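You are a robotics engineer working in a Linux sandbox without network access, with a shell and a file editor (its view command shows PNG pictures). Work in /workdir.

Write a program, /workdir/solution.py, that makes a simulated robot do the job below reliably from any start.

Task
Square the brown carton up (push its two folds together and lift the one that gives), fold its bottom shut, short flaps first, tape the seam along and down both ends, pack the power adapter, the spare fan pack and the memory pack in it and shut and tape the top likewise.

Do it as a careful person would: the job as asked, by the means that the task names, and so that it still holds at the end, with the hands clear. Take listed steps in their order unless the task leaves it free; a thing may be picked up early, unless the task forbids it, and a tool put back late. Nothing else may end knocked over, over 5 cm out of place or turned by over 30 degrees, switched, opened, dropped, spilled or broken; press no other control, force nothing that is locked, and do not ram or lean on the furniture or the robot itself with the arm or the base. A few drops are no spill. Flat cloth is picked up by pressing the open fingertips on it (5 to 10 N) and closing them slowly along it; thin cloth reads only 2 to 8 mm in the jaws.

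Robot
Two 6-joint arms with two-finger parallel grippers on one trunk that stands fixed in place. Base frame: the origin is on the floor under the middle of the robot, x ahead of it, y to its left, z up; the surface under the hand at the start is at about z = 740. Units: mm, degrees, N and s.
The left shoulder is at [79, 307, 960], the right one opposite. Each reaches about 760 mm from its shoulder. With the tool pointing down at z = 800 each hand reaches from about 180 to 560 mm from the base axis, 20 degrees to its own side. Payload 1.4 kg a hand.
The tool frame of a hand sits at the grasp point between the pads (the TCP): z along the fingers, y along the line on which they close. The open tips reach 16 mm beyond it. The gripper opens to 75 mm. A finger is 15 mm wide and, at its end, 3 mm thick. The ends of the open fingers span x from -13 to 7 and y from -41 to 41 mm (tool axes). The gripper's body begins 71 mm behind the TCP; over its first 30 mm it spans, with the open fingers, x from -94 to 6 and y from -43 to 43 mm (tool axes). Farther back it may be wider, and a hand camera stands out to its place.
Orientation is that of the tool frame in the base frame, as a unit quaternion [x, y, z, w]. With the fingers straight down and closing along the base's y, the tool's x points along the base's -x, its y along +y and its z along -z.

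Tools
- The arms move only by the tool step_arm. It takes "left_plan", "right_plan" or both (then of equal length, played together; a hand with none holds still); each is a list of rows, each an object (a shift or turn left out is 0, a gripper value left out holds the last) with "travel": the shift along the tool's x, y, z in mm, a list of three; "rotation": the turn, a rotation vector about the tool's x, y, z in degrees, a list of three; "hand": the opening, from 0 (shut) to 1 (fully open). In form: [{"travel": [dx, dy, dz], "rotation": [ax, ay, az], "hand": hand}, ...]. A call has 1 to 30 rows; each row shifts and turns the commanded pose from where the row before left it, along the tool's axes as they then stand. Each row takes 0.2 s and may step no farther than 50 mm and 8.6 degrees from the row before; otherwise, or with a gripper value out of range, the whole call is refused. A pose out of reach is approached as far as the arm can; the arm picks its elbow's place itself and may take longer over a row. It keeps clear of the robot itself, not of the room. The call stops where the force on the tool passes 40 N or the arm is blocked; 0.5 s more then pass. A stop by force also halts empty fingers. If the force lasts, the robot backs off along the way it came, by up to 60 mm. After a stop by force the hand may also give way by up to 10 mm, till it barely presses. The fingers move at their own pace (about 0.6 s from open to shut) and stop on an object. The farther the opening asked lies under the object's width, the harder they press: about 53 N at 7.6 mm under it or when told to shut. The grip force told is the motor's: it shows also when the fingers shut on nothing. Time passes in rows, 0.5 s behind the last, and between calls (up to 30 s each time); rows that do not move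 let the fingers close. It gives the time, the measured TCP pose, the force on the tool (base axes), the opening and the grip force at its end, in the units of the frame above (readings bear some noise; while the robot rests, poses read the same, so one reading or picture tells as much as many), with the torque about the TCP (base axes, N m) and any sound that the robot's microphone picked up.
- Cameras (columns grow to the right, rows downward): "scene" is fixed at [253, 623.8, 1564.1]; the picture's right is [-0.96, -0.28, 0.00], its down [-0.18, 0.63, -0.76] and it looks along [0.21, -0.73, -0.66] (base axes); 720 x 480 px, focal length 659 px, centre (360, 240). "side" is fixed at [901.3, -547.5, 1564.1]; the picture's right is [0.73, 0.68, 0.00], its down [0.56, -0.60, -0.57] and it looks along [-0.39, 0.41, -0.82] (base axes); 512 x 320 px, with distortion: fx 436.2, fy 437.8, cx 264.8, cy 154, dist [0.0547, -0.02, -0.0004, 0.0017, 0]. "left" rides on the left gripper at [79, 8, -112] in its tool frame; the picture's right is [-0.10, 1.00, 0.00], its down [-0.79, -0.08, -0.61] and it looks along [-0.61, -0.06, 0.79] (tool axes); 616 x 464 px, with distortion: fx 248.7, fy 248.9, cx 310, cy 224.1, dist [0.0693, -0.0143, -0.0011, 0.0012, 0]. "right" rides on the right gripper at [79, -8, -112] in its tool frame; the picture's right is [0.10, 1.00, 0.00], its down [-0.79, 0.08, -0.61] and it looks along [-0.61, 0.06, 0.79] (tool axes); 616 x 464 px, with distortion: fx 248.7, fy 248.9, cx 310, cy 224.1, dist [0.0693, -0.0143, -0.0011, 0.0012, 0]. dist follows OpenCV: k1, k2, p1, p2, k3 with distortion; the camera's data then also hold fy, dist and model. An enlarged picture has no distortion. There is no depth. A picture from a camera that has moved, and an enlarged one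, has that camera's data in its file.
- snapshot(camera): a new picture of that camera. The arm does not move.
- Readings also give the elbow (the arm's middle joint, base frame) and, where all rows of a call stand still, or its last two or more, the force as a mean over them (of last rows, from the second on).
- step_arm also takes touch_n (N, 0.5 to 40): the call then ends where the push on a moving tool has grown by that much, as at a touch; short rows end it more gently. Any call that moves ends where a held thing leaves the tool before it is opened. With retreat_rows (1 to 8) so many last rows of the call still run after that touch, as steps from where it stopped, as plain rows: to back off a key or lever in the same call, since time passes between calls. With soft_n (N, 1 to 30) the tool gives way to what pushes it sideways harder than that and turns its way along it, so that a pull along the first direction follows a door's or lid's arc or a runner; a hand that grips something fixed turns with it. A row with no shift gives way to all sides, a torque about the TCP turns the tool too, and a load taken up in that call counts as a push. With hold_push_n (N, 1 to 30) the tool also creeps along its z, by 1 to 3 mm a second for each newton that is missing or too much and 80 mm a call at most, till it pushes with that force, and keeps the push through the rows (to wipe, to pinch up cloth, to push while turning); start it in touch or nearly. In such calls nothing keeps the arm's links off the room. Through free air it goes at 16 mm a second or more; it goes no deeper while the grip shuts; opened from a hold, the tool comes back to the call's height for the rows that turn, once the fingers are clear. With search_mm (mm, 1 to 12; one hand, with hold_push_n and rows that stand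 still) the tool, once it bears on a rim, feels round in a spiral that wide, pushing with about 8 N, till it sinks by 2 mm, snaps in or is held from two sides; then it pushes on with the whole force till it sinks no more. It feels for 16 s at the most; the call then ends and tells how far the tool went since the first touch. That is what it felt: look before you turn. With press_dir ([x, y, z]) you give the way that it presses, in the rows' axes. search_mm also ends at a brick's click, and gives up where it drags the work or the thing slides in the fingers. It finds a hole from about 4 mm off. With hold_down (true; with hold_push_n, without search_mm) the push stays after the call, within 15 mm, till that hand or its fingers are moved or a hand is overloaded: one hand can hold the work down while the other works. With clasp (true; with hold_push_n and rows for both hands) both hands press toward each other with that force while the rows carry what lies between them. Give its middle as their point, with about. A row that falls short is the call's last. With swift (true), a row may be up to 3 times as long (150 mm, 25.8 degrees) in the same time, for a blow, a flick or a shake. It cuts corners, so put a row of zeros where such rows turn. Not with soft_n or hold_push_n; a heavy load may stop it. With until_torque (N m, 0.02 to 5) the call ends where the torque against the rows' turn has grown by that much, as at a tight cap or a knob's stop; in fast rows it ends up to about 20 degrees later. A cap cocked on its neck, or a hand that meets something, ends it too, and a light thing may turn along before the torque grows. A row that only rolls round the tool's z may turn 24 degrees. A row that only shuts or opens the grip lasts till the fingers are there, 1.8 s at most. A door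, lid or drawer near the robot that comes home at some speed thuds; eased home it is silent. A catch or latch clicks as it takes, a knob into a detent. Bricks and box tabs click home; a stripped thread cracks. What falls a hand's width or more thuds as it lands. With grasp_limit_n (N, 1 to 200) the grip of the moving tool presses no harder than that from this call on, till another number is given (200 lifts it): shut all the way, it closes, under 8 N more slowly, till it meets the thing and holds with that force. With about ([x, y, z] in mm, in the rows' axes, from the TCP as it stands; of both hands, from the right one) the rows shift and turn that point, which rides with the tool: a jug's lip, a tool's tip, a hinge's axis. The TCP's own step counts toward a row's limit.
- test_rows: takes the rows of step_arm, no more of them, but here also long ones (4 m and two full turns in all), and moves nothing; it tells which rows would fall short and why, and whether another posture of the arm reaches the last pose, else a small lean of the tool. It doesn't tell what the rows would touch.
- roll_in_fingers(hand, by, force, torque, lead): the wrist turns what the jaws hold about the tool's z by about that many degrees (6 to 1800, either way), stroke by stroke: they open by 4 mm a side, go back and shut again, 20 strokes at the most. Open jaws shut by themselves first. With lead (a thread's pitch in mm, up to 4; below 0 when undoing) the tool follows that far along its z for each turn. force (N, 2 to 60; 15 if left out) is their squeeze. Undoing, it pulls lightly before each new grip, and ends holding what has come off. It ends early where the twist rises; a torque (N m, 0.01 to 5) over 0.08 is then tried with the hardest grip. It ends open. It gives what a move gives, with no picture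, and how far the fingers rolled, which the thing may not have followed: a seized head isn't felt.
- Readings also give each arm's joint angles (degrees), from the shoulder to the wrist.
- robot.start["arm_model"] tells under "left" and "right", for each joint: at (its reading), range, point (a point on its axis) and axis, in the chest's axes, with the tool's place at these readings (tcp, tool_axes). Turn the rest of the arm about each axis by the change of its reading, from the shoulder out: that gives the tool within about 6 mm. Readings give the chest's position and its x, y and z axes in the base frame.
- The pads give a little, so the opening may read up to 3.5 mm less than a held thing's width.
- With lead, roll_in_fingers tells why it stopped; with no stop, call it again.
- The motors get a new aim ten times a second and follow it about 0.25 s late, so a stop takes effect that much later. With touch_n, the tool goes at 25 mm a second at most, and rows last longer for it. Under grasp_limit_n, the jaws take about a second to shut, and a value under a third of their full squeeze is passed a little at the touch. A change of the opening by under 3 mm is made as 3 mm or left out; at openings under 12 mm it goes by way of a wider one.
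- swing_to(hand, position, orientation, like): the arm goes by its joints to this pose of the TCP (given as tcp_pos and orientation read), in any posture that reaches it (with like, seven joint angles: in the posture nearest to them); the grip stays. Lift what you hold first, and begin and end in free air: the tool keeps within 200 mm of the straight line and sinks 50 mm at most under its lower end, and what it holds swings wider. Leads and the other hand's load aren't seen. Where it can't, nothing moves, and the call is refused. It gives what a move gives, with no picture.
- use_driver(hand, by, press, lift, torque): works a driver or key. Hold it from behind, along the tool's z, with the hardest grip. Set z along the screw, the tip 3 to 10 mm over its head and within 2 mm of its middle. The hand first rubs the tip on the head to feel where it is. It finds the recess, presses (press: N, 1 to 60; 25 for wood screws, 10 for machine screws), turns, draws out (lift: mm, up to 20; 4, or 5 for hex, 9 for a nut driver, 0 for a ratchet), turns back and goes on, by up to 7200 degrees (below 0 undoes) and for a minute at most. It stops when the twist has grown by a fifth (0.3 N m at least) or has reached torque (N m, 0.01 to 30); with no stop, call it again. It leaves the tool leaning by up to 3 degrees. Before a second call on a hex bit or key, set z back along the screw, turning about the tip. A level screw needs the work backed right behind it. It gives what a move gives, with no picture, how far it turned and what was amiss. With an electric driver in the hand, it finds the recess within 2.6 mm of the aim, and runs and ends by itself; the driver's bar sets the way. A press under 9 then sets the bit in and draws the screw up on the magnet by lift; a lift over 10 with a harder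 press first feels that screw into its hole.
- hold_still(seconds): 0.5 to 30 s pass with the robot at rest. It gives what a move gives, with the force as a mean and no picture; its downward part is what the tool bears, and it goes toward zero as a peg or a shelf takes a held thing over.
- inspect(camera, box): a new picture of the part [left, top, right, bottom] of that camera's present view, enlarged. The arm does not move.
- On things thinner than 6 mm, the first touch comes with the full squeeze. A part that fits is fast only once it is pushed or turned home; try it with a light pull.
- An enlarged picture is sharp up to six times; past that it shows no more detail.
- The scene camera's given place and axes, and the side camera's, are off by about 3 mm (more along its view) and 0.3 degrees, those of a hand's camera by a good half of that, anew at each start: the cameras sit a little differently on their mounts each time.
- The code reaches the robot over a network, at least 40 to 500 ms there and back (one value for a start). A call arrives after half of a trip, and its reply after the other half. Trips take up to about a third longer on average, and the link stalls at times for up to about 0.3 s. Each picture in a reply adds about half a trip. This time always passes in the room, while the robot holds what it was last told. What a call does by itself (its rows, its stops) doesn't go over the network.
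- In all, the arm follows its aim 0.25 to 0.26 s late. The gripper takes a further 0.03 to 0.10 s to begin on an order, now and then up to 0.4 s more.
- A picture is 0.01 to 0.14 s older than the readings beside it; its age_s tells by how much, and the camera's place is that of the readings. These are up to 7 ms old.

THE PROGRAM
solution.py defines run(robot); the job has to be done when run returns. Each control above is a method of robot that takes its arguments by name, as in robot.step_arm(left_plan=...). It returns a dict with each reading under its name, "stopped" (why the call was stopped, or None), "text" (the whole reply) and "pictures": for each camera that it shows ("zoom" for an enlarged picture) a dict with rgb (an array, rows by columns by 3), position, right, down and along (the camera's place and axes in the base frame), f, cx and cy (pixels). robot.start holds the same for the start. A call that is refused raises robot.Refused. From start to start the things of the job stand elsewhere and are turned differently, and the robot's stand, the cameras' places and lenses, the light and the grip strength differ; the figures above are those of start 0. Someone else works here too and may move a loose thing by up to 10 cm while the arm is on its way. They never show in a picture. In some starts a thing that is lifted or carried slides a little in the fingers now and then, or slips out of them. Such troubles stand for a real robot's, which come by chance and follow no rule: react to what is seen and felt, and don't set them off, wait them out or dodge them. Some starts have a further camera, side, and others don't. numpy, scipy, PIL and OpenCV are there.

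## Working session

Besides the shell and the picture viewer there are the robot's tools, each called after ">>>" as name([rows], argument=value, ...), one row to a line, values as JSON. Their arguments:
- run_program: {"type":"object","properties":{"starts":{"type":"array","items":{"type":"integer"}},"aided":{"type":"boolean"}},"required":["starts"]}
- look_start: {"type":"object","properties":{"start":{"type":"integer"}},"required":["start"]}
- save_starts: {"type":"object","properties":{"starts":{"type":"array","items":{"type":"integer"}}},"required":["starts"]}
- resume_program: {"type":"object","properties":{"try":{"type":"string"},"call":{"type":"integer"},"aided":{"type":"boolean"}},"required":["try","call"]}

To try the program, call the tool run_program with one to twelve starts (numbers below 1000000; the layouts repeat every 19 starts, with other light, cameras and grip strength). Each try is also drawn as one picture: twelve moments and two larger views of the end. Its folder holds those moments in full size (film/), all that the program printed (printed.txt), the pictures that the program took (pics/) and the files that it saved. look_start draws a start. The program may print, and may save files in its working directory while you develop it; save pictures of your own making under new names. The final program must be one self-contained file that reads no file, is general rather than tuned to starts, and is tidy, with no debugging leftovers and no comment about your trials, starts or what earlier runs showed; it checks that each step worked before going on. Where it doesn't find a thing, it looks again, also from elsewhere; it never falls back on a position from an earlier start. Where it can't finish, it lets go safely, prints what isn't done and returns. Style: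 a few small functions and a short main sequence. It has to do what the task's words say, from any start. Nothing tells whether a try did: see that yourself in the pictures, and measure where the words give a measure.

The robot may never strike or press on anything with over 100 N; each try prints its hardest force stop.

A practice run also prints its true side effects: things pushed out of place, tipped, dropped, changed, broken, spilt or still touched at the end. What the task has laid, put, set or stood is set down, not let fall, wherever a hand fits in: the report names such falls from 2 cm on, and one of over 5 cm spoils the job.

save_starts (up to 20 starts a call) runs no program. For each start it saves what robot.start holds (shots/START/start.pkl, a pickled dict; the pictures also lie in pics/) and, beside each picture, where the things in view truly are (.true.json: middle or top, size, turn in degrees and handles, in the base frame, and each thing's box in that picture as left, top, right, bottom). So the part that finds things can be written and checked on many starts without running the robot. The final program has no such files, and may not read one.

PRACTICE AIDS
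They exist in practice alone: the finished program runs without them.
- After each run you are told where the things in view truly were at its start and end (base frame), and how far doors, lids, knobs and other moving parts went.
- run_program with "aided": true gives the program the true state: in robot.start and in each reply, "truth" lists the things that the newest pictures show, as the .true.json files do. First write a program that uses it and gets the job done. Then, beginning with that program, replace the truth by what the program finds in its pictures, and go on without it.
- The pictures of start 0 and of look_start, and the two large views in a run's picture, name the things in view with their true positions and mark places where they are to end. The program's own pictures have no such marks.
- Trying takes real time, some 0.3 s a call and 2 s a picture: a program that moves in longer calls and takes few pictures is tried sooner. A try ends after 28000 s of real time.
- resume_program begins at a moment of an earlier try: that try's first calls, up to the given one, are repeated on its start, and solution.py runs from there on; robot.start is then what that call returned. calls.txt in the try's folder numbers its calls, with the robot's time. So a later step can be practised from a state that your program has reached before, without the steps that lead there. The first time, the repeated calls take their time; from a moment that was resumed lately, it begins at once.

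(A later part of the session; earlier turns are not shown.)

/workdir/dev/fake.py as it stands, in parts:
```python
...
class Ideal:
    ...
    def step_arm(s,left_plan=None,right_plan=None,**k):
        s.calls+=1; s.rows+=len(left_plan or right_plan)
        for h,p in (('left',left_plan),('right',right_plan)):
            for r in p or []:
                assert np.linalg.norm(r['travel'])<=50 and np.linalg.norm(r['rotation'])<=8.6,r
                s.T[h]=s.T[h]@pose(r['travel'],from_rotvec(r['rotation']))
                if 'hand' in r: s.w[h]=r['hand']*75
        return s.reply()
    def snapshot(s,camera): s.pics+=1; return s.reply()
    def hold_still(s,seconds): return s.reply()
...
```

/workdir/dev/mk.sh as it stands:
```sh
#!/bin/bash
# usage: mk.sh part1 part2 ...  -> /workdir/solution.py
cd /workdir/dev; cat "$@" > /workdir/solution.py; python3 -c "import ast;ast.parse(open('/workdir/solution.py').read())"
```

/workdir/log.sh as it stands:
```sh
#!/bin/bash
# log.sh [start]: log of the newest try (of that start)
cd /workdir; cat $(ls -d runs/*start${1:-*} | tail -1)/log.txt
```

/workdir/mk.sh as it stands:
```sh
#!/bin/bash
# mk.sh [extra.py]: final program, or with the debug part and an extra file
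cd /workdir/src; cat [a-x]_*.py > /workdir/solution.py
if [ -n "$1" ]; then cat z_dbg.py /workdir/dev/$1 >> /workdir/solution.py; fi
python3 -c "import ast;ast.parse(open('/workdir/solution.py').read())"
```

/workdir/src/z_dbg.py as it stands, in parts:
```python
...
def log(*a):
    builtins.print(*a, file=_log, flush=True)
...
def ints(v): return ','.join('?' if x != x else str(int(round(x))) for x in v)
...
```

```bash
cd /workdir && cat > dev/x3.py <<'E'

def run(robot):
    r = robot.start
    log('start', r['time'], r['right_gripper_width'], r['right_grip_force'])
    for k in range(30):
        r = robot.hold_still(seconds=3)
        t = robot.snapshot(camera='right') if k % 3 == 0 or r['right_gripper_width'] < 15 else {}
        g = [(x['centre'], x.get('yaw')) for x in t.get('truth') or [] if 'gun' in x['name']]
        log(round(r['time']), r['right_gripper_width'], r['right_grip_force'], ints(r['right_wrist_force']), r['stopped'], g)
        if r['right_gripper_width'] < 15: break
E
./mk.sh x3.py; sed -n '172,178p' runs/077_start13/calls.txt; ./log.sh 10 | sed -n '/CHECKPOINT shut/,/slipped/p' | grep -E "TAPE|HOLD|TROUBLE|snap|reach|left the" | cut -c1-150
```

```text
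172 339.6 s step_arm
173 342.0 s step_arm
174 344.0 s step_arm
175 345.5 s step_arm
176 349.6 s step_arm
177 356.7 s step_arm
178 358.7 s step_arm
HOLD tape gun -1,-1,-2 1,-1,0
      [261] right hand out of reach, approached as far as the arm can: row 13 (row 13: the arm would meet the robot's body; short by 5.0 mm and 1.0 de
TROUBLE a move was stopped: out of reach < roll lay_tape tape
      [263] heard: snap
      [270] heard: snap
TAPE right 28,29,57,29,32,33
TAPE left 55,44,38,4,1,0
TAPE left 72,61,52,6,4,1
TAPE left 62,52,48,6,2,3
HOLD tape gun 12,0,-6 -1,5,-2
      [332] right hand out of reach, approached as far as the arm can: row 10 (row 10: the arm would meet the robot's body; short by 5.0 mm and 1.0 de
TROUBLE a move was stopped: out of reach < roll lay_tape tape
      [333] heard: snap
      [341] heard: snap
TAPE right 27,31,60,27,29,29
TAPE left 52,42,36,4,1,2
TAPE left 69,58,49,3,2,1
TAPE left 61,52,46,7,1,3
HOLD tape gun 0,0,0 0,0,0
      [391] stopped in row 11 (right hand): the held thing left the tool; the commanded pose is now the measured one
TROUBLE the tape gun slipped out of the right hand < lose_hold roll lay_tape tape
```

>>> resume_program(try="077_start13", call=175, aided=true)

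```text
start 13: the program ran to its end; ended at 456 s after 40 calls; force stops 0; side effects: pk gun is still touched; picture: runs/078_start13/film.png
truly, at the start (base frame, mm): brown carton middle [468.0, -108.0, 750.0], turned -90.0 degrees; power adapter middle [545.0, 80.0, 763.0], turned 82.0 degrees; brown carton inside top [428.0, -108.0, 826.0], turned -90.0 degrees; spare fan pack middle [398.0, 91.0, 761.0], turned -164.0 degrees; memory pack middle [461.0, 189.0, 758.0], turned 108.0 degrees; brown carton front bottom flap middle [384.0, -108.0, 750.0], turned to 0.0 degrees (shut 90.0, open 0.0); brown carton left bottom flap middle [388.0, -73.0, 756.0], turned to 0.0 degrees (shut 90.0, open 0.0); brown carton back bottom flap middle [383.0, -258.0, 759.0], turned to 0.0 degrees (shut 90.0, open 0.0); brown carton left wall middle [468.0, -73.0, 756.0], turned to 2.0 degrees (shut 90.0, open 0.0); brown carton right bottom flap middle [387.0, -293.0, 752.0], turned to -0.0 degrees (shut 90.0, open 0.0); brown carton back wall middle [467.0, -258.0, 759.0], turned to 178.0 degrees (shut 90.0, open 0.0); grey work board middle [497.0, -183.0, 744.0], turned -90.0 degrees; brown carton right wall middle [467.0, -293.0, 752.0], turned to 2.0 degrees (shut 90.0, open 0.0); brown carton left top flap middle [548.0, -73.0, 756.0], turned to 0.0 degrees (shut 90.0, open 0.0); brown carton front top flap middle [551.0, -108.0, 750.0], turned to 0.0 degrees (shut 90.0, open 0.0); brown carton back top flap middle [551.0, -258.0, 759.0], turned to 0.0 degrees (shut 90.0, open 0.0)
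truly, at the end (base frame, mm): brown carton middle [372.0, -159.0, 869.0], turned -47.0 degrees; power adapter middle [545.0, 80.0, 763.0], turned 83.0 degrees; brown carton inside top [428.0, -106.0, 909.0], turned -47.0 degrees; spare fan pack middle [348.0, 126.0, 761.0], turned -179.0 degrees; memory pack middle [472.0, 200.0, 758.0], turned 92.0 degrees; red tape gun middle [498.0, -493.0, 835.0], turned 53.0 degrees; brown carton right wall middle [504.0, -188.0, 869.0], turned to 90.3 degrees (shut 90.0, open 0.0); brown carton right top flap middle [504.0, -188.0, 790.0], turned to -0.0 degrees (shut 90.0, open 0.0); grey work board middle [498.0, -183.0, 744.0], turned -90.0 degrees; brown carton right bottom flap middle [478.0, -160.0, 913.0], turned to 87.4 degrees (shut 90.0, open 0.0); folded work t-shirt middle [744.0, -839.0, 769.0], turned -89.0 degrees; folded work t-shirt middle [761.0, -834.0, 749.0], turned -91.0 degrees; brown carton front top flap middle [373.0, -158.0, 786.0], turned to 1.5 degrees (shut 90.0, open 0.0); brown carton front bottom flap middle [394.0, -138.0, 939.0], turned to 51.9 degrees (shut 90.0, open 0.0); brown carton left wall middle [352.0, -24.0, 869.0], turned to 90.3 degrees (shut 90.0, open 0.0)
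truly, parts that move: brown carton front bottom flap turns from 90 (shut) to 0 (open) degrees: 0 at the start, -2.2 to 90.7 on the way, 51.9 at the end; brown carton left bottom flap turns from 90 (shut) to 0 (open) degrees: 0 at the start, 0 to 172 on the way, 94.7 at the end; brown carton back bottom flap turns from 90 (shut) to 0 (open) degrees: 0 at the start, -12.6 to 90.3 on the way, 49.6 at the end; brown carton left wall turns from 90 (shut) to 0 (open) degrees: 2 at the start, 2 to 135 on the way, 90.3 at the end; brown carton right bottom flap turns from 90 (shut) to 0 (open) degrees: -0 at the start, -0 to 98.4 on the way, 87.4 at the end; brown carton back wall turns from 90 (shut) to 0 (open) degrees: 178 at the start, 45 to 178 on the way, 89.6 at the end; brown carton right wall turns from 90 (shut) to 0 (open) degrees: 2 at the start, 2 to 135 on the way, 90.3 at the end; brown carton left top flap turns from 90 (shut) to 0 (open) degrees: 0 at the start, 0 to 2.6 on the way, 1.3 at the end
```

```bash
cd /workdir && ./log.sh 13 | awk 'NR%3==2' | cut -c1-110;  sed -n '/HOLD tape gun -1/,/TAPE right/p' runs/077_start10/log.txt | cut -c1-120 | sed -n '14,30p'; sed -n '/HOLD tape gun 0,0,0/,/slipped/p' runs/077_start10/log.txt | cut -c1-100; grep -B3 "HOLD tape gun 0,0,0\|HOLD tape gun 12" runs/077_start10/log.txt | cut -c1-100
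```

```text
349 21.8 50.1 -1,0,-5 None [([498.0, -491.0, 832.0], 53.0)]
360 21.8 49.1 0,-1,-5 None [([498.0, -491.0, 833.0], 53.0)]
371 21.8 50.2 -1,0,-4 None [([498.0, -492.0, 833.0], 53.0)]
382 21.8 49.7 0,-1,-5 None [([498.0, -492.0, 834.0], 53.0)]
393 21.8 49.5 0,1,-4 None [([498.0, -492.0, 834.0], 53.0)]
404 21.8 50.1 0,1,-6 None [([498.0, -493.0, 834.0], 53.0)]
415 21.8 49.8 0,-1,-4 None [([498.0, -493.0, 835.0], 53.0)]
426 21.8 49.5 0,0,-5 None [([498.0, -493.0, 835.0], 53.0)]
437 21.8 50.0 1,0,-4 None [([498.0, -493.0, 835.0], 53.0)]
448 21.8 50.1 0,0,-5 None [([498.0, -493.0, 835.0], 53.0)]
[246] r -108,-1,72 F-2,-1,-3 w22 | 401,-123,869 y134 t0 0,93,90,90,90
      [247] heard: rip
[247] r -97,8,56 F-1,0,2 w22 | 401,-123,869 y134 t0 0,93,90,90,90
      [248] heard: rip
[248] r -73,2,54 F-2,1,6 w22 | 401,-124,869 y134 t0 0,93,90,90,90
      [249] heard: rip, rip
[249] r -51,1,54 F0,1,4 w22 | 401,-124,869 y134 t0 0,93,90,90,90
[250] l 99,-21,83 F1,1,-1 w42 | 402,-124,869 y134 t0 0,93,90,90,90
[251] l 74,-87,95 F2,3,0 | 402,-124,869 y134 t0 0,93,90,90,90
[252] l 51,-59,54 F0,0,5 | 402,-124,869 y134 t0 0,93,90,90,90
[253] l 36,-58,52 F-1,1,10 | 402,-124,869 y134 t0 0,93,90,90,90
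      [254] heard: rip
[254] r -15,-1,54 F-1,-1,4 w22 | 402,-124,869 y134 t0 0,93,90,90,90
      [255] heard: rip
[255] r 14,0,54 F-1,-1,4 w22 | 402,-124,869 y134 t0 0,93,90,90,90
      [256] heard: rip, rip
[256] r 43,0,54 F-1,1,5 w22 | 402,-124,869 y134 t0 0,93,90,90,90
HOLD tape gun 0,0,0 0,0,0
[379] l 80,-4,56 F0,0,1 w72 | 405,-126,869 y134 t0 0,93,90,90,90
[380] l 79,-2,50 F2,1,7 w42 | 405,-126,869 y134 t0 0,93,90,90,90
[381] l 78,-2,49 F7,-1,16 w42 | 405,-126,869 y134 t0 0,93,90,90,90
[382] r -168,14,13 F-2,1,-4 w22 | 406,-126,869 y134 t0 0,93,90,90,90
[383] r -154,4,13 F-1,-1,-5 w22 | 406,-127,869 y134 t0 0,93,90,90,90
[384] r -121,6,11 F-5,0,-3 w22 | 406,-127,869 y134 t0 0,93,90,90,90
[385] r -112,8,42 F-2,2,-6 w22 | 406,-127,869 y134 t0 0,93,90,90,90
[386] r -109,10,68 F-3,2,-4 w22 | 406,-127,869 y134 t0 0,93,90,90,90
[387] r -135,3,82 F1,1,-6 w22 | 406,-127,869 y134 t0 0,93,90,90,90
[388] r -136,-1,97 F1,1,-5 w22 | 406,-128,869 y134 t0 0,93,90,90,90
[389] r -117,-2,96 F-2,-1,-2 w22 | 406,-128,869 y134 t0 0,93,90,90,90
[390] r -117,19,69 F-1,2,-3 w22 | 407,-128,869 y134 t0 0,93,90,90,90
      [391] stopped in row 11 (right hand): the held thing left the tool; the commanded pose is now 
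TROUBLE the tape gun slipped out of the right hand < lose_hold roll lay_tape tape
see89 left carton 0.88/121 d2.5 err 2,-3,-1,0 T 0,93,90,90,90 E 0,90,90,86,88
see90 right carton NO
see91 right tape gun 0.66/87 d5.4 err -10,-14,2 -11.4
HOLD tape gun 12,0,-6 -1,5,-2
--
see100 left carton 0.85/120 d2.6 err 3,-4,-1,0 T 0,93,90,90,90 E 0,90,90,85,89
see101 right carton NO
see102 right tape gun NO
HOLD tape gun 0,0,0 0,0,0
```

```bash
cd /workdir && cat > dev/x3.py <<'E'

def run(robot):
    r = robot.start
    for k in range(40):
        R = Rotation.from_quat(r['right_orientation']).as_matrix()
        d = R.T @ (np.array([-8, 0, 0]) if k % 2 == 0 else np.array([8, 0, 0]))
        r = robot.step_arm(right_plan=[{'travel': d.tolist()}] * 10)
        t = robot.snapshot(camera='right')
        g = [(ints(R.T @ (np.array(x['centre']) - r['right_tcp_pos'])), x.get('yaw')) for x in t.get('truth') or [] if 'gun' in x['name']]
        log(round(r['time']), r['right_gripper_width'], r['right_grip_force'], r['right_torque'], (r['stopped'] or '')[:40], g)
        if r['right_gripper_width'] < 15: break
E
./mk.sh x3.py
```

```text
(no output)
```

>>> resume_program(try="077_start13", call=175, aided=true)

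```text
start 13: the program ran to its end; ended at 458 s after 80 calls; force stops 0; side effects: pk gun is still touched; picture: runs/079_start13/film.png
truly, at the start (base frame, mm): brown carton middle [468.0, -108.0, 750.0], turned -90.0 degrees; power adapter middle [545.0, 80.0, 763.0], turned 82.0 degrees; brown carton inside top [428.0, -108.0, 826.0], turned -90.0 degrees; spare fan pack middle [398.0, 91.0, 761.0], turned -164.0 degrees; memory pack middle [461.0, 189.0, 758.0], turned 108.0 degrees; brown carton front bottom flap middle [384.0, -108.0, 750.0], turned to 0.0 degrees (shut 90.0, open 0.0); brown carton left bottom flap middle [388.0, -73.0, 756.0], turned to 0.0 degrees (shut 90.0, open 0.0); brown carton back bottom flap middle [383.0, -258.0, 759.0], turned to 0.0 degrees (shut 90.0, open 0.0); brown carton left wall middle [468.0, -73.0, 756.0], turned to 2.0 degrees (shut 90.0, open 0.0); brown carton right bottom flap middle [387.0, -293.0, 752.0], turned to -0.0 degrees (shut 90.0, open 0.0); brown carton back wall middle [467.0, -258.0, 759.0], turned to 178.0 degrees (shut 90.0, open 0.0); grey work board middle [497.0, -183.0, 744.0], turned -90.0 degrees; brown carton right wall middle [467.0, -293.0, 752.0], turned to 2.0 degrees (shut 90.0, open 0.0); brown carton left top flap middle [548.0, -73.0, 756.0], turned to 0.0 degrees (shut 90.0, open 0.0); brown carton front top flap middle [551.0, -108.0, 750.0], turned to 0.0 degrees (shut 90.0, open 0.0); brown carton back top flap middle [551.0, -258.0, 759.0], turned to 0.0 degrees (shut 90.0, open 0.0)
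truly, at the end (base frame, mm): brown carton middle [372.0, -159.0, 869.0], turned -47.0 degrees; power adapter middle [545.0, 80.0, 763.0], turned 83.0 degrees; spare fan pack middle [348.0, 126.0, 761.0], turned -179.0 degrees; memory pack middle [472.0, 200.0, 758.0], turned 92.0 degrees; red tape gun middle [493.0, -502.0, 852.0], turned 53.0 degrees; brown carton right wall middle [504.0, -188.0, 869.0], turned to 90.3 degrees (shut 90.0, open 0.0); brown carton right top flap middle [504.0, -188.0, 790.0], turned to -0.0 degrees (shut 90.0, open 0.0); grey work board middle [498.0, -183.0, 744.0], turned -90.0 degrees; brown carton right bottom flap middle [478.0, -160.0, 913.0], turned to 87.4 degrees (shut 90.0, open 0.0); folded work t-shirt middle [744.0, -839.0, 769.0], turned -89.0 degrees; folded work t-shirt middle [761.0, -834.0, 749.0], turned -91.0 degrees; brown carton front top flap middle [373.0, -158.0, 786.0], turned to 1.5 degrees (shut 90.0, open 0.0); brown carton front bottom flap middle [394.0, -138.0, 939.0], turned to 51.9 degrees (shut 90.0, open 0.0); brown carton left wall middle [352.0, -24.0, 869.0], turned to 90.3 degrees (shut 90.0, open 0.0)
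truly, parts that move: brown carton front bottom flap turns from 90 (shut) to 0 (open) degrees: 0 at the start, 0 to 51.9 on the way, 51.9 at the end; brown carton left bottom flap turns from 90 (shut) to 0 (open) degrees: 0 at the start, 0 to 0 on the way, 0 at the end; brown carton back bottom flap turns from 90 (shut) to 0 (open) degrees: 0 at the start, 0 to 0 on the way, 0 at the end; brown carton left wall turns from 90 (shut) to 0 (open) degrees: 2 at the start, 2 to 90.3 on the way, 90.3 at the end; brown carton right bottom flap turns from 90 (shut) to 0 (open) degrees: -0 at the start, -0 to 87.4 on the way, 87.4 at the end; brown carton back wall turns from 90 (shut) to 0 (open) degrees: 178 at the start, 178 to 178 on the way, 178 at the end; brown carton right wall turns from 90 (shut) to 0 (open) degrees: 2 at the start, 2 to 90.3 on the way, 90.3 at the end; brown carton left top flap turns from 90 (shut) to 0 (open) degrees: 0 at the start, 0 to 0 on the way, 0 at the end
```

```bash
cd /workdir && ./log.sh 13 | cut -c1-110 | awk 'NR<14 || NR%3==0'
```

```text
348 21.8 49.9 [-0.33, 0.16, -0.01]  [('52,-19,29', 53.0)]
351 21.8 49.9 [-0.33, 0.15, 0.01]  [('49,-18,30', 53.0)]
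354 21.8 50.1 [-0.27, 0.15, -0.02]  [('52,-20,29', 53.0)]
356 21.8 50.5 [-0.26, 0.14, -0.01]  [('50,-18,30', 53.0)]
359 21.8 50.0 [-0.29, 0.1, -0.03]  [('52,-19,29', 53.0)]
362 21.8 49.6 [-0.31, 0.11, 0.03]  [('49,-18,29', 53.0)]
365 21.8 50.0 [-0.26, 0.16, 0.0]  [('51,-20,30', 53.0)]
368 21.8 50.1 [-0.31, 0.1, 0.01]  [('50,-18,30', 53.0)]
370 21.8 50.3 [-0.33, 0.18, -0.04]  [('51,-19,28', 53.0)]
373 21.8 50.1 [-0.33, 0.1, 0.02]  [('50,-19,29', 53.0)]
376 21.8 50.0 [-0.34, 0.16, -0.05]  [('52,-19,29', 53.0)]
379 21.8 50.0 [-0.33, 0.09, 0.05]  [('50,-18,29', 53.0)]
382 21.8 49.9 [-0.27, 0.1, -0.02]  [('52,-19,30', 53.0)]
387 21.8 50.3 [-0.28, 0.17, -0.01]  [('51,-19,29', 53.0)]
396 21.8 50.3 [-0.31, 0.09, -0.01]  [('49,-18,29', 53.0)]
404 21.8 50.1 [-0.28, 0.14, -0.02]  [('52,-20,29', 53.0)]
412 21.8 50.5 [-0.32, 0.08, 0.01]  [('49,-18,29', 53.0)]
421 21.8 50.1 [-0.29, 0.13, -0.03]  [('52,-19,30', 53.0)]
429 21.8 49.9 [-0.34, 0.08, 0.0]  [('48,-18,34', 53.0)]
438 21.8 50.3 [-0.28, 0.17, -0.05]  [('50,-20,33', 53.0)]
446 21.8 49.9 [-0.33, 0.13, 0.0]  [('48,-18,34', 53.0)]
455 21.8 50.0 [-0.29, 0.17, 0.0]  [('51,-20,33', 53.0)]
```

```bash
cd /workdir; ls; wc -l src/*.py; cat mk.sh; cat rep.sh; cat log.sh; cat pics.sh; cat ed.py
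```

```text
dev
ed.py
last.sh
log.sh
mk.sh
pics
pics.sh
rep.sh
runs
shots
solution.py
src
start0
tools_view.py
v
  207 src/a_geo.py
  209 src/b_rig.py
  366 src/c_vision.py
  132 src/d_cell.py
  141 src/e_look.py
  136 src/f_square.py
   69 src/f_turn.py
  110 src/g_flaps.py
  174 src/h_pack.py
  135 src/i_tape.py
   58 src/j_main.py
  145 src/z_dbg.py
 1882 total
#!/bin/bash
# mk.sh [extra.py]: final program, or with the debug part and an extra file
cd /workdir/src; cat [a-x]_*.py > /workdir/solution.py
if [ -n "$1" ]; then cat z_dbg.py /workdir/dev/$1 >> /workdir/solution.py; fi
python3 -c "import ast;ast.parse(open('/workdir/solution.py').read())"
#!/bin/bash
# rep.sh [run]: short report of all tries of a run
cd /workdir; r=${1:-$(ls runs | tail -1 | cut -d_ -f1)}
for d in runs/${r}_start*; do echo "== ${d#runs/} $(grep CHECKPOINT $d/log.txt | tail -1) | $(grep STATE $d/log.txt | tail -1)"
grep -E "TROUBLE|MOVED|Error|CHECKPOINT" $d/log.txt | awk '/CHECKPOINT/{c=$2;next}{print "   after " c ": " $0}' | cut -c1-190 | uniq -c | head -${N:-5}; done
#!/bin/bash
# log.sh [start]: log of the newest try (of that start)
cd /workdir; cat $(ls -d runs/*start${1:-*} | tail -1)/log.txt
#!/bin/bash
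# pics.sh start cols scale n1 n2 ...: montage of pictures of the newest try of that start
cd /workdir; d=$(ls -d runs/*start$1 | tail -1); c=$2; s=$3; shift 3; f=""
for n in "$@"; do f="$f $d/s$(printf %03d $n).jpg"; done
python3 tools_view.py v/a.png $c $s $f
def sub(f, a, b):
    f = '/workdir/src/' + f if '/' not in f else f
    s = open(f).read(); assert s.count(a) == 1, (f, a[:60], s.count(a)); open(f, 'w').write(s.replace(a, b))
def func(f, name, text, indent=''):
    """Replace a whole def."""
    import re
    f = '/workdir/src/' + f
    L = open(f).read().split('\n')
    i = [k for k, l in enumerate(L) if l.startswith(f'{indent}def {name}(')]; assert len(i) == 1, (name, i); i = i[0]
    j = i + 1
    while j < len(L) and (L[j] == '' or L[j].startswith(indent + ' ')): j += 1
    while L[j - 1] == '': j -= 1
    L[i:j] = text.strip('\n').split('\n') if text.strip() else []
    open(f, 'w').write(re.sub(r'\n{4,}', '\n\n\n', '\n'.join(L)))
```

```bash
cd /workdir; cat src/a_geo.py src/b_rig.py
```

```text
"""Squares a flat carton up, shuts and tapes its bottom, packs three things in it, and shuts and tapes its top.

Lengths are in mm, angles in degrees, forces in N. A pose is a 4 x 4 matrix in the base frame.
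The carton's frame has X along the seam toward the robot's left, Y toward the front wall and Z toward the flaps in work.
"""
import collections
import contextlib
import heapq
import itertools
import math
import re

import cv2
import numpy as np
from scipy.spatial.distance import cdist
from scipy.spatial.transform import Rotation


class Trouble(Exception):
    """A step did not work."""


# ---------------------------------------------------------------- geometry

X, Y, Z = np.eye(3)
CORNERS = np.array(list(itertools.product((-1.0, 1.0), repeat=3)))


def sin(degrees):
    return np.sin(np.radians(degrees))


def cos(degrees):
    return np.cos(np.radians(degrees))


def angle(y, x):
    return np.degrees(np.arctan2(y, x))


def unit(v):
    return np.asarray(v, float) / np.linalg.norm(v)


def rot(axis, degrees):
    """Rotation about an axis; a stack of them for an array of angles."""
    K = np.cross(np.eye(3), unit(axis))
    a = np.asarray(degrees, float)[..., None, None]
    return np.eye(3) + sin(a) * K + (1 - cos(a)) * (K @ K)


def rotvec(R):
    return Rotation.from_matrix(R).as_rotvec(degrees=True)


def from_rotvec(v):
    return Rotation.from_rotvec(np.array(v, float), degrees=True).as_matrix()


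def pose(p=(0, 0, 0), R=np.eye(3)):
    T = np.zeros(np.broadcast_shapes(np.shape(p)[:-1], R.shape[:-2]) + (4, 4))
    T[..., :3, :3], T[..., :3, 3], T[..., 3, 3] = R, p, 1
    return T


def flat_pose(x, y, z, yaw):
    return pose(np.stack(np.broadcast_arrays(x, y, z), -1), rot(Z, yaw))


def heading(T):
    return angle(T[1, 0], T[0, 0])


def raised(T, height):
    return pose((0, 0, height)) @ T


def inv(T):
    return np.linalg.inv(T)


def apply(T, points):
    points = np.asarray(points, float)
    if points.ndim == 1:
        return T[..., :3, :3] @ points + T[..., :3, 3]
    return points @ np.swapaxes(T[..., :3, :3], -1, -2) + T[..., None, :3, 3]


def between(A, B, t):
    return pose(A[:3, 3] + t * (B[:3, 3] - A[:3, 3]), A[:3, :3] @ from_rotvec(t * rotvec(A[:3, :3].T @ B[:3, :3])))


def nudged(T, change):
    """T, shifted by change[:3] and turned about its own origin by change[3:6]."""
    return pose(T[:3, 3] + change[:3], from_rotvec(change[3:6]) @ T[:3, :3])


def nudge_between(A, B):
    return np.r_[B[:3, 3] - A[:3, 3], rotvec(B[:3, :3] @ A[:3, :3].T)]


def aim(z, x):
    """Tool axes with the fingers along z and the camera's side as near to x as may be."""
    z = unit(z)
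    x = unit(np.asarray(x, float) - z * np.dot(x, z))
    return np.column_stack([x, np.cross(z, x), z])


def tip_at(p, R):
    """Tool pose that puts the finger tips at p."""
    return pose(p, R) @ pose((0, 0, -16))


def block(low, high):
    return np.where(CORNERS < 0, low, high).astype(float)


def drum(x, y, radius, low, high, sides=24):
    a = np.arange(sides) * 360 / sides
    return np.array([(x + radius * cos(b), y + radius * sin(b), z) for b in a for z in (low, high)])


def box_around(T, points):
    """The box with the axes of T that holds these points of T's frame: its pose and half its size."""
    low, high = np.min(points, 0), np.max(points, 0)
    return T @ pose((low + high) / 2), (high - low) / 2


def box_gap(points, box):
    """Distance of points from a box, below zero inside it."""
    d = np.abs(apply(inv(box[0]), points)) - box[1]
    return np.linalg.norm(np.maximum(d, 0), axis=-1) + np.minimum(d.max(-1), 0)


# ---------------------------------------------------------------- the arms

SIDE = {'left': 1.0, 'right': -1.0}
OTHER = {'left': 'right', 'right': 'left'}
LIMITS = np.array([[-148, 173], [-88, 118], [24, 175], [-88, 88], [2, 178], [-118, 118]], float)
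STIFFNESS = np.array([80e3, 80e3, 80e3, 10e3, 10e3, 10e3])
LEVERS = np.array([7, 7, 6, 4, 3, 2])
NUDGES = np.array(list(itertools.product(range(-60, 61, 5), range(-60, 61, 5), range(-60, 61, 10))))
DOWN = aim(-Z, -X)
BEAM = block((-130, -480, 780), (160, 480, 850))
POLE = block((-110, -45, 780), (-15, 45, 1700))


def mount(hand):
    return np.array([60, 300 * SIDE[hand], 960])


def link_frames(hand, q):
    """Frames of the arm's links, from the shoulder to the tool, at joint angles q."""
    s, q = -SIDE[hand], np.moveaxis(q, -1, 0)
    T, frames = pose(mount(hand), rot(Z, s * q[0])), []
    for shift, axis, turn in (((20, 0, 0), Y, q[1]), ((0, 0, 264), Y, q[2]), ((-60, 0, 245), Y, q[3]),
                              ((0, 0, 74), X, s * (q[4] - 90)), ((0, 0, 35.3), Z, s * q[5]), ((44, 0, 131), Z, 0)):
        T = T @ pose(shift, rot(axis, turn))
        frames.append(T)
    return frames


def joints_for(hand, T):
    """Elbow-up joint angles for tool poses. Beyond the arm's length the elbow's angle falls below its limit."""
    s = -SIDE[hand]
    w = np.moveaxis(apply(T, (-44, 0, -166.3)) - mount(hand), -1, 0)
    yaw = angle(w[1], w[0])
    R = rot(Z, -yaw) @ T[..., :3, :3]
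    swing = -np.degrees(np.arcsin(np.clip(R[..., 1, 2], -1, 1)))
    pitch = (angle(R[..., 0, 2], R[..., 2, 2]) + 45) % 360 - 45
    r, z = np.hypot(w[0], w[1]) - 20 - 74 * sin(pitch), w[2] - 74 * cos(pitch)
    upper, fore = 264.0, math.hypot(60, 245)
    reach = (r * r + z * z - upper ** 2 - fore ** 2) / (2 * upper * fore)
    bend = np.degrees(np.arccos(np.clip(reach, -1, 1))) - 100 * np.maximum(reach - 1, 0)
    shoulder = angle(r, z) - angle(fore * sin(bend), upper + fore * cos(bend))
    elbow = bend + angle(60, 245)
    return np.stack([s * yaw, shoulder, elbow, pitch - shoulder - elbow, s * swing + 90, s * angle(R[..., 1, 0], R[..., 1, 1])], -1)


def joint_margin(q):
    return np.minimum(q - LIMITS[:, 0], LIMITS[:, 1] - q).min(-1)


def joint_torques(hand, q, point, force, torque=0.0):
    """Torques (N mm) at the joints from a force at a point of the tool."""
    s, f = -SIDE[hand], link_frames(hand, q)
    axes = [s * Z, f[0][:3, 1], f[1][:3, 1], f[2][:3, 1], s * f[3][:3, 0], s * f[4][:3, 2]]
    origins = [mount(hand)] + [T[:3, 3] for T in f[:5]]
    return np.array([a @ (np.cross(point - o, force) + torque) for a, o in zip(axes, origins)])


def hand_parts(hand, width):
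    """Corners of the convex parts of a hand in its tool frame: the fingers, the body and the camera."""
    w = width / 2
    finger = np.array([(-4, w, 16), (4, w, 16), (-4, w + 3, 16), (4, w + 3, 16), (-16, w, -5), (-16, w + 6, -5), (6, w + 8, -5),
                       (-45, w + 8, -30), (6, w + 15, -30), (-84, w, -64), (-84, w + 12, -64), (6, w, -64), (6, w + 26, -62)])
    camera = np.array([79, 8 * SIDE[hand], -112]) + 17 * CORNERS
    return [finger, finger * (1, -1, 1), block((-94, -48, -101), (6, 48, -66)), camera]


def arm_balls(hand, q, width, load=np.zeros((0, 3))):
    """Middles and radii of balls that cover the arm from the elbow on, with what the hand holds."""
    f = link_frames(hand, q)
    skin = np.vstack(hand_parts(hand, width) + [load, [(-44, y, z) for y in (-48, 48) for z in (-66, -101)], [(-94, 0, -85), (35, 0, -120)]])
    groups = ((f[5], skin, 0), (f[5], [(-44, 0, -125), (-44, 0, -165)], 38), (f[2], [(0, 0, 74), (0, 0, 37), (0, 0, 0)], 48),
              (f[1], [(-60, 0, z) for z in range(0, 220, 50)], 42))
    return np.concatenate([apply(T, p) for T, p, _ in groups], -2), np.concatenate([[r] * len(p) for _, p, r in groups])


# ---------------------------------------------------------------- moving

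class Arm:
    """One arm. Its poses are true ones: the errors of its readings, as far as the pictures have shown them, are taken off.

    The errors are the offsets of its joints (6), the lean (2) and shift (3) of its foot, and the seat of its camera (6)."""

    SPREAD = (0.6, 0.7, 0.6, 2.5, 1.2, 2.5, 0.4, 0.5, 3, 3, 3, 1.5, 1.5, 1.5, 0.2, 0.2, 0.2)
    PLAY = np.r_[0.15, 0.15, 0.15, 0.3, 0.3, 0.6, np.zeros(11)]

    def __init__(self, cell, name):
        self.cell, self.name = cell, name
        self.errors = np.r_[0, 1.0, 0.4, 0, 0, 0, 0, -1.1, np.zeros(9)]
        self.foot = self.foot_for(self.errors)
        self.held, self.hold, self.source, self.pressing = None, None, None, False
        self.follow_reading()

    def foot_for(self, errors):
        home, lean = pose((340, 280 * SIDE[self.name], 960), DOWN), pose(R=from_rotvec((errors[6], errors[7], 0)))
        bent = lean @ link_frames(self.name, joints_for(self.name, home) + errors[:6])[-1]
        return pose(errors[8:11] + home[:3, 3] - bent[:3, 3]) @ lean

    def correct(self, change):
        self.errors = self.errors + change
        self.foot = self.foot_for(self.errors)

    def camera(self, given, errors):
        """True pose of the hand's camera, from the one given with its picture."""
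        tool = self.foot_for(errors) @ link_frames(self.name, self.q + errors[:6])[-1]
        return tool @ nudged(inv(self.reading) @ given, errors[11:])

    def joints(self, T):
        return joints_for(self.name, inv(self.foot) @ T) - self.errors[:6]

    def tool(self, q):
        return self.foot @ link_frames(self.name, q + self.errors[:6])[-1]

    @property
    def reading(self):
        last = self.cell.last
        return pose(last[self.name + '_tcp_pos'], Rotation.from_quat(last[self.name + '_orientation']).as_matrix())

    @property
    def q(self):
        return joints_for(self.name, self.reading)

    @property
    def place(self):
        return self.tool(self.q)

    @property
    def aim(self):
        return self.tool(self.order)

    @property
    def tip(self):
        return apply(self.place, (0, 0, 16))

    @property
    def width(self):
        return self.cell.last[self.name + '_gripper_width']

    @property
    def force(self):
        return np.array(self.cell.last[self.name + '_wrist_force'])

    @property
    def other(self):
        return self.cell.arms[OTHER[self.name]]

    def give(self, q, force, point):
        """How far the soft joints give way to a force at a point of the tool."""
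        at = apply(link_frames(self.name, q)[-1], point)
        return np.degrees(joint_torques(self.name, q, at, np.asarray(force, float)) / STIFFNESS)

    def sag(self, q):
        if self.held is None:
            return np.zeros(6)
        return self.give(q, -self.held.weight * Z, apply(inv(self.hold), self.held.middle))

    def pushing(self, T, force, point=(0, 0, 0)):
        """The aim with which the tool, held up at T, pushes with this force."""
        q = self.joints(T)
        return self.tool(q + self.give(q, force, point))

    def follow_reading(self):
        self.sent, self.order = self.reading, self.q + self.sag(self.q)

    def rows(self, path, width):
        rows = []
        for q in path:
            T = link_frames(self.name, q - self.sag(q))[-1]
            step = inv(self.sent) @ T
            rows.append({'travel': step[:3, 3].tolist(), 'rotation': rotvec(step[:3, :3]).tolist()})
            self.sent, self.order = T, q
        if width is not None:
            rows[0]['hand'] = float(np.clip(width / 75, 0, 1))
        return rows

    def move(self, *poses, width=None, **options):
        self.cell.move({self: poses}, widths={self: width}, **options)

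    def stay(self, rows=3, width=None, **options):
        self.cell.play({self: np.tile(self.order, (rows, 1))}, {self: width}, **options)

    def go(self, T, width=None):
        """Go to T by a free way."""
        self.cell.play({self: paced(self, route(self, self.joints(T)))}, {self: width})

    def hold_down(self, force):
        self.pressing = True
        self.stay(15, hold_push_n=force, press_dir=(self.reading[:3, :3].T @ -Z).tolist(), hold_down=True)

    def lift_off(self, *poses):
        """Leave a hold_down. The robot has shifted the aim by itself; the force tells by how much."""
        wrench = np.r_[self.force, 1000 * np.array(self.cell.last[self.name + '_torque'])]
        self.order = self.q - np.degrees(joint_torques(self.name, self.q, self.reading[:3, 3], wrench[:3], wrench[3:]) / STIFFNESS)
        self.sent, self.pressing = link_frames(self.name, self.order)[-1], False
        self.move(*poses)
        self.follow_reading()

    def carry(self, thing, hold=None):
        """Take up a load, or none. What the robot was told stays as it is, so that the next move eases the weight on or off."""
        told = self.order - self.sag(self.order)
        self.held, self.hold = thing, hold
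        self.order = told + self.sag(told)

    def lose_hold(self):
        """What the hand held has slipped out. It is believed to lie below, till it is looked for."""
        thing = self.held
        thing.fall(self.place @ inv(self.hold))
        self.carry(None)
        raise Trouble(f'the {thing.name} slipped out of the {self.name} hand')

    def balls(self, q, width=None):
        load = np.zeros((0, 3)) if self.held is None else apply(inv(self.hold), self.held.skin())
        middles, radii = arm_balls(self.name, q + self.errors[:6], self.width if width is None else width, load)
        return apply(self.foot, middles), radii

    def clearance(self, q, width=None, boxes=None):
        """Least distance from things, from the other arm and from its own upper arm, at these joint angles."""
        middles, radii = self.balls(q, width)
        others, their_radii = self.other.balls(self.other.q)
        gaps = [box_gap(middles, box) for box in (self.cell.obstacles() if boxes is None else boxes)]
        gaps.append((cdist(middles.reshape(-1, 3), others) - their_radii - 15).min(1).reshape(middles.shape[:-1]))
        for name, angles, top, radius in ((self.name, q, 150, 52), (self.other.name, self.other.q, 250, 72)):
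            upper = apply(link_frames(name, angles)[0], [(0, 0, z) for z in range(-50, top + 1, 50)])
            gaps.append(np.linalg.norm(middles[..., None, :] - upper[..., None, :, :], axis=-1).min(-1) - radius)
        return (np.min(gaps, 0) - radii).min(-1)

    def eased(self, T, point=(0, 0, 16), margin=12.0):
        """T, turned about a point of the tool as little as the reach asks."""
        if joint_margin(self.joints(T)) >= margin:
            return T
        choices = pose(apply(T, point), from_rotvec(NUDGES) @ T[:3, :3]) @ pose(-np.asarray(point, float))
        return choices[np.argmin(np.linalg.norm(NUDGES, axis=1) + 10 * np.maximum(margin - joint_margin(self.joints(choices)), 0))]


def route(arm, goal):
    """Corners of a way through the joint angles that keeps clear of things; an A* search that tests its edges late."""
    ends = np.array([arm.order, goal])
    lifted = [raised(T, up) @ pose((0, 0, -back)) for T in arm.tool(ends) for up, back in ((60, 0), (130, 0), (0, 70), (70, 70))]
    dice = arm.cell.dice
    spots = ends[0] + dice.random((500, 1)) * (goal - ends[0]) + dice.normal(size=(500, 6)) * (20, 25, 30, 30, 25, 30)
    spots = np.vstack([arm.joints(np.array(lifted)), spots])
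    spots = spots[joint_margin(spots) > 3]
    boxes = arm.cell.obstacles()
    spots = np.vstack([ends, spots[arm.clearance(spots, boxes=boxes) > 30][:70]])
    length, end_gaps = cdist(spots * LEVERS, spots * LEVERS), arm.clearance(ends, boxes=boxes)

    def lack(a, b):
        q = np.linspace(spots[a], spots[b], int(length[a, b] / 15) + 2)
        needed = np.minimum(28, (end_gaps - 2 + 0.15 * cdist(q * LEVERS, ends * LEVERS)).min(1))
        return np.maximum(needed - arm.clearance(q, boxes=boxes), 0).max()

    queue, done = [(0.0, 0.0, (0,), True)], set()
    while True:
        _, cost, way, tested = heapq.heappop(queue)
        if way[-1] in done:
            continue
        if not tested:
            cost += 40 * lack(*way[-2:])
            heapq.heappush(queue, (cost + length[way[-1], 1], cost, way, True))
        elif way[-1] != 1:
            done.add(way[-1])
            for k, leg in enumerate(length[way[-1]] + 20):
                heapq.heappush(queue, (cost + leg + length[k, 1], cost + leg, way + (k,), False))
        elif max(map(lack, way, way[1:])) > 20:
            raise Trouble(f'the {arm.name} hand has no free way')
        else:
            return spots[list(way)]


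def paced(arm, corners):
    """Joint angles, row by row, along a way, with a short halt at each corner."""
    path = []
    for a, b in zip(corners, corners[1:]):
        share = np.linspace(0, 1, 40)
        T = arm.tool(a + share[:, None] * (b - a))
        rows = np.r_[0, np.cumsum(rows_between(T[:-1], T[1:], *((32, 7) if arm.held is None else (20, 4.5))))]
        path += [a + s * (b - a) for s in np.interp(np.linspace(0, rows[-1], int(rows[-1]) + 2)[1:], rows, share)] + [b]


def rows_between(A, B, step, turn):
    gap = inv(A) @ B
    return np.maximum(np.linalg.norm(gap[..., :3, 3], axis=-1) / step, np.linalg.norm(rotvec(gap[..., :3, :3]), axis=-1) / turn)
```

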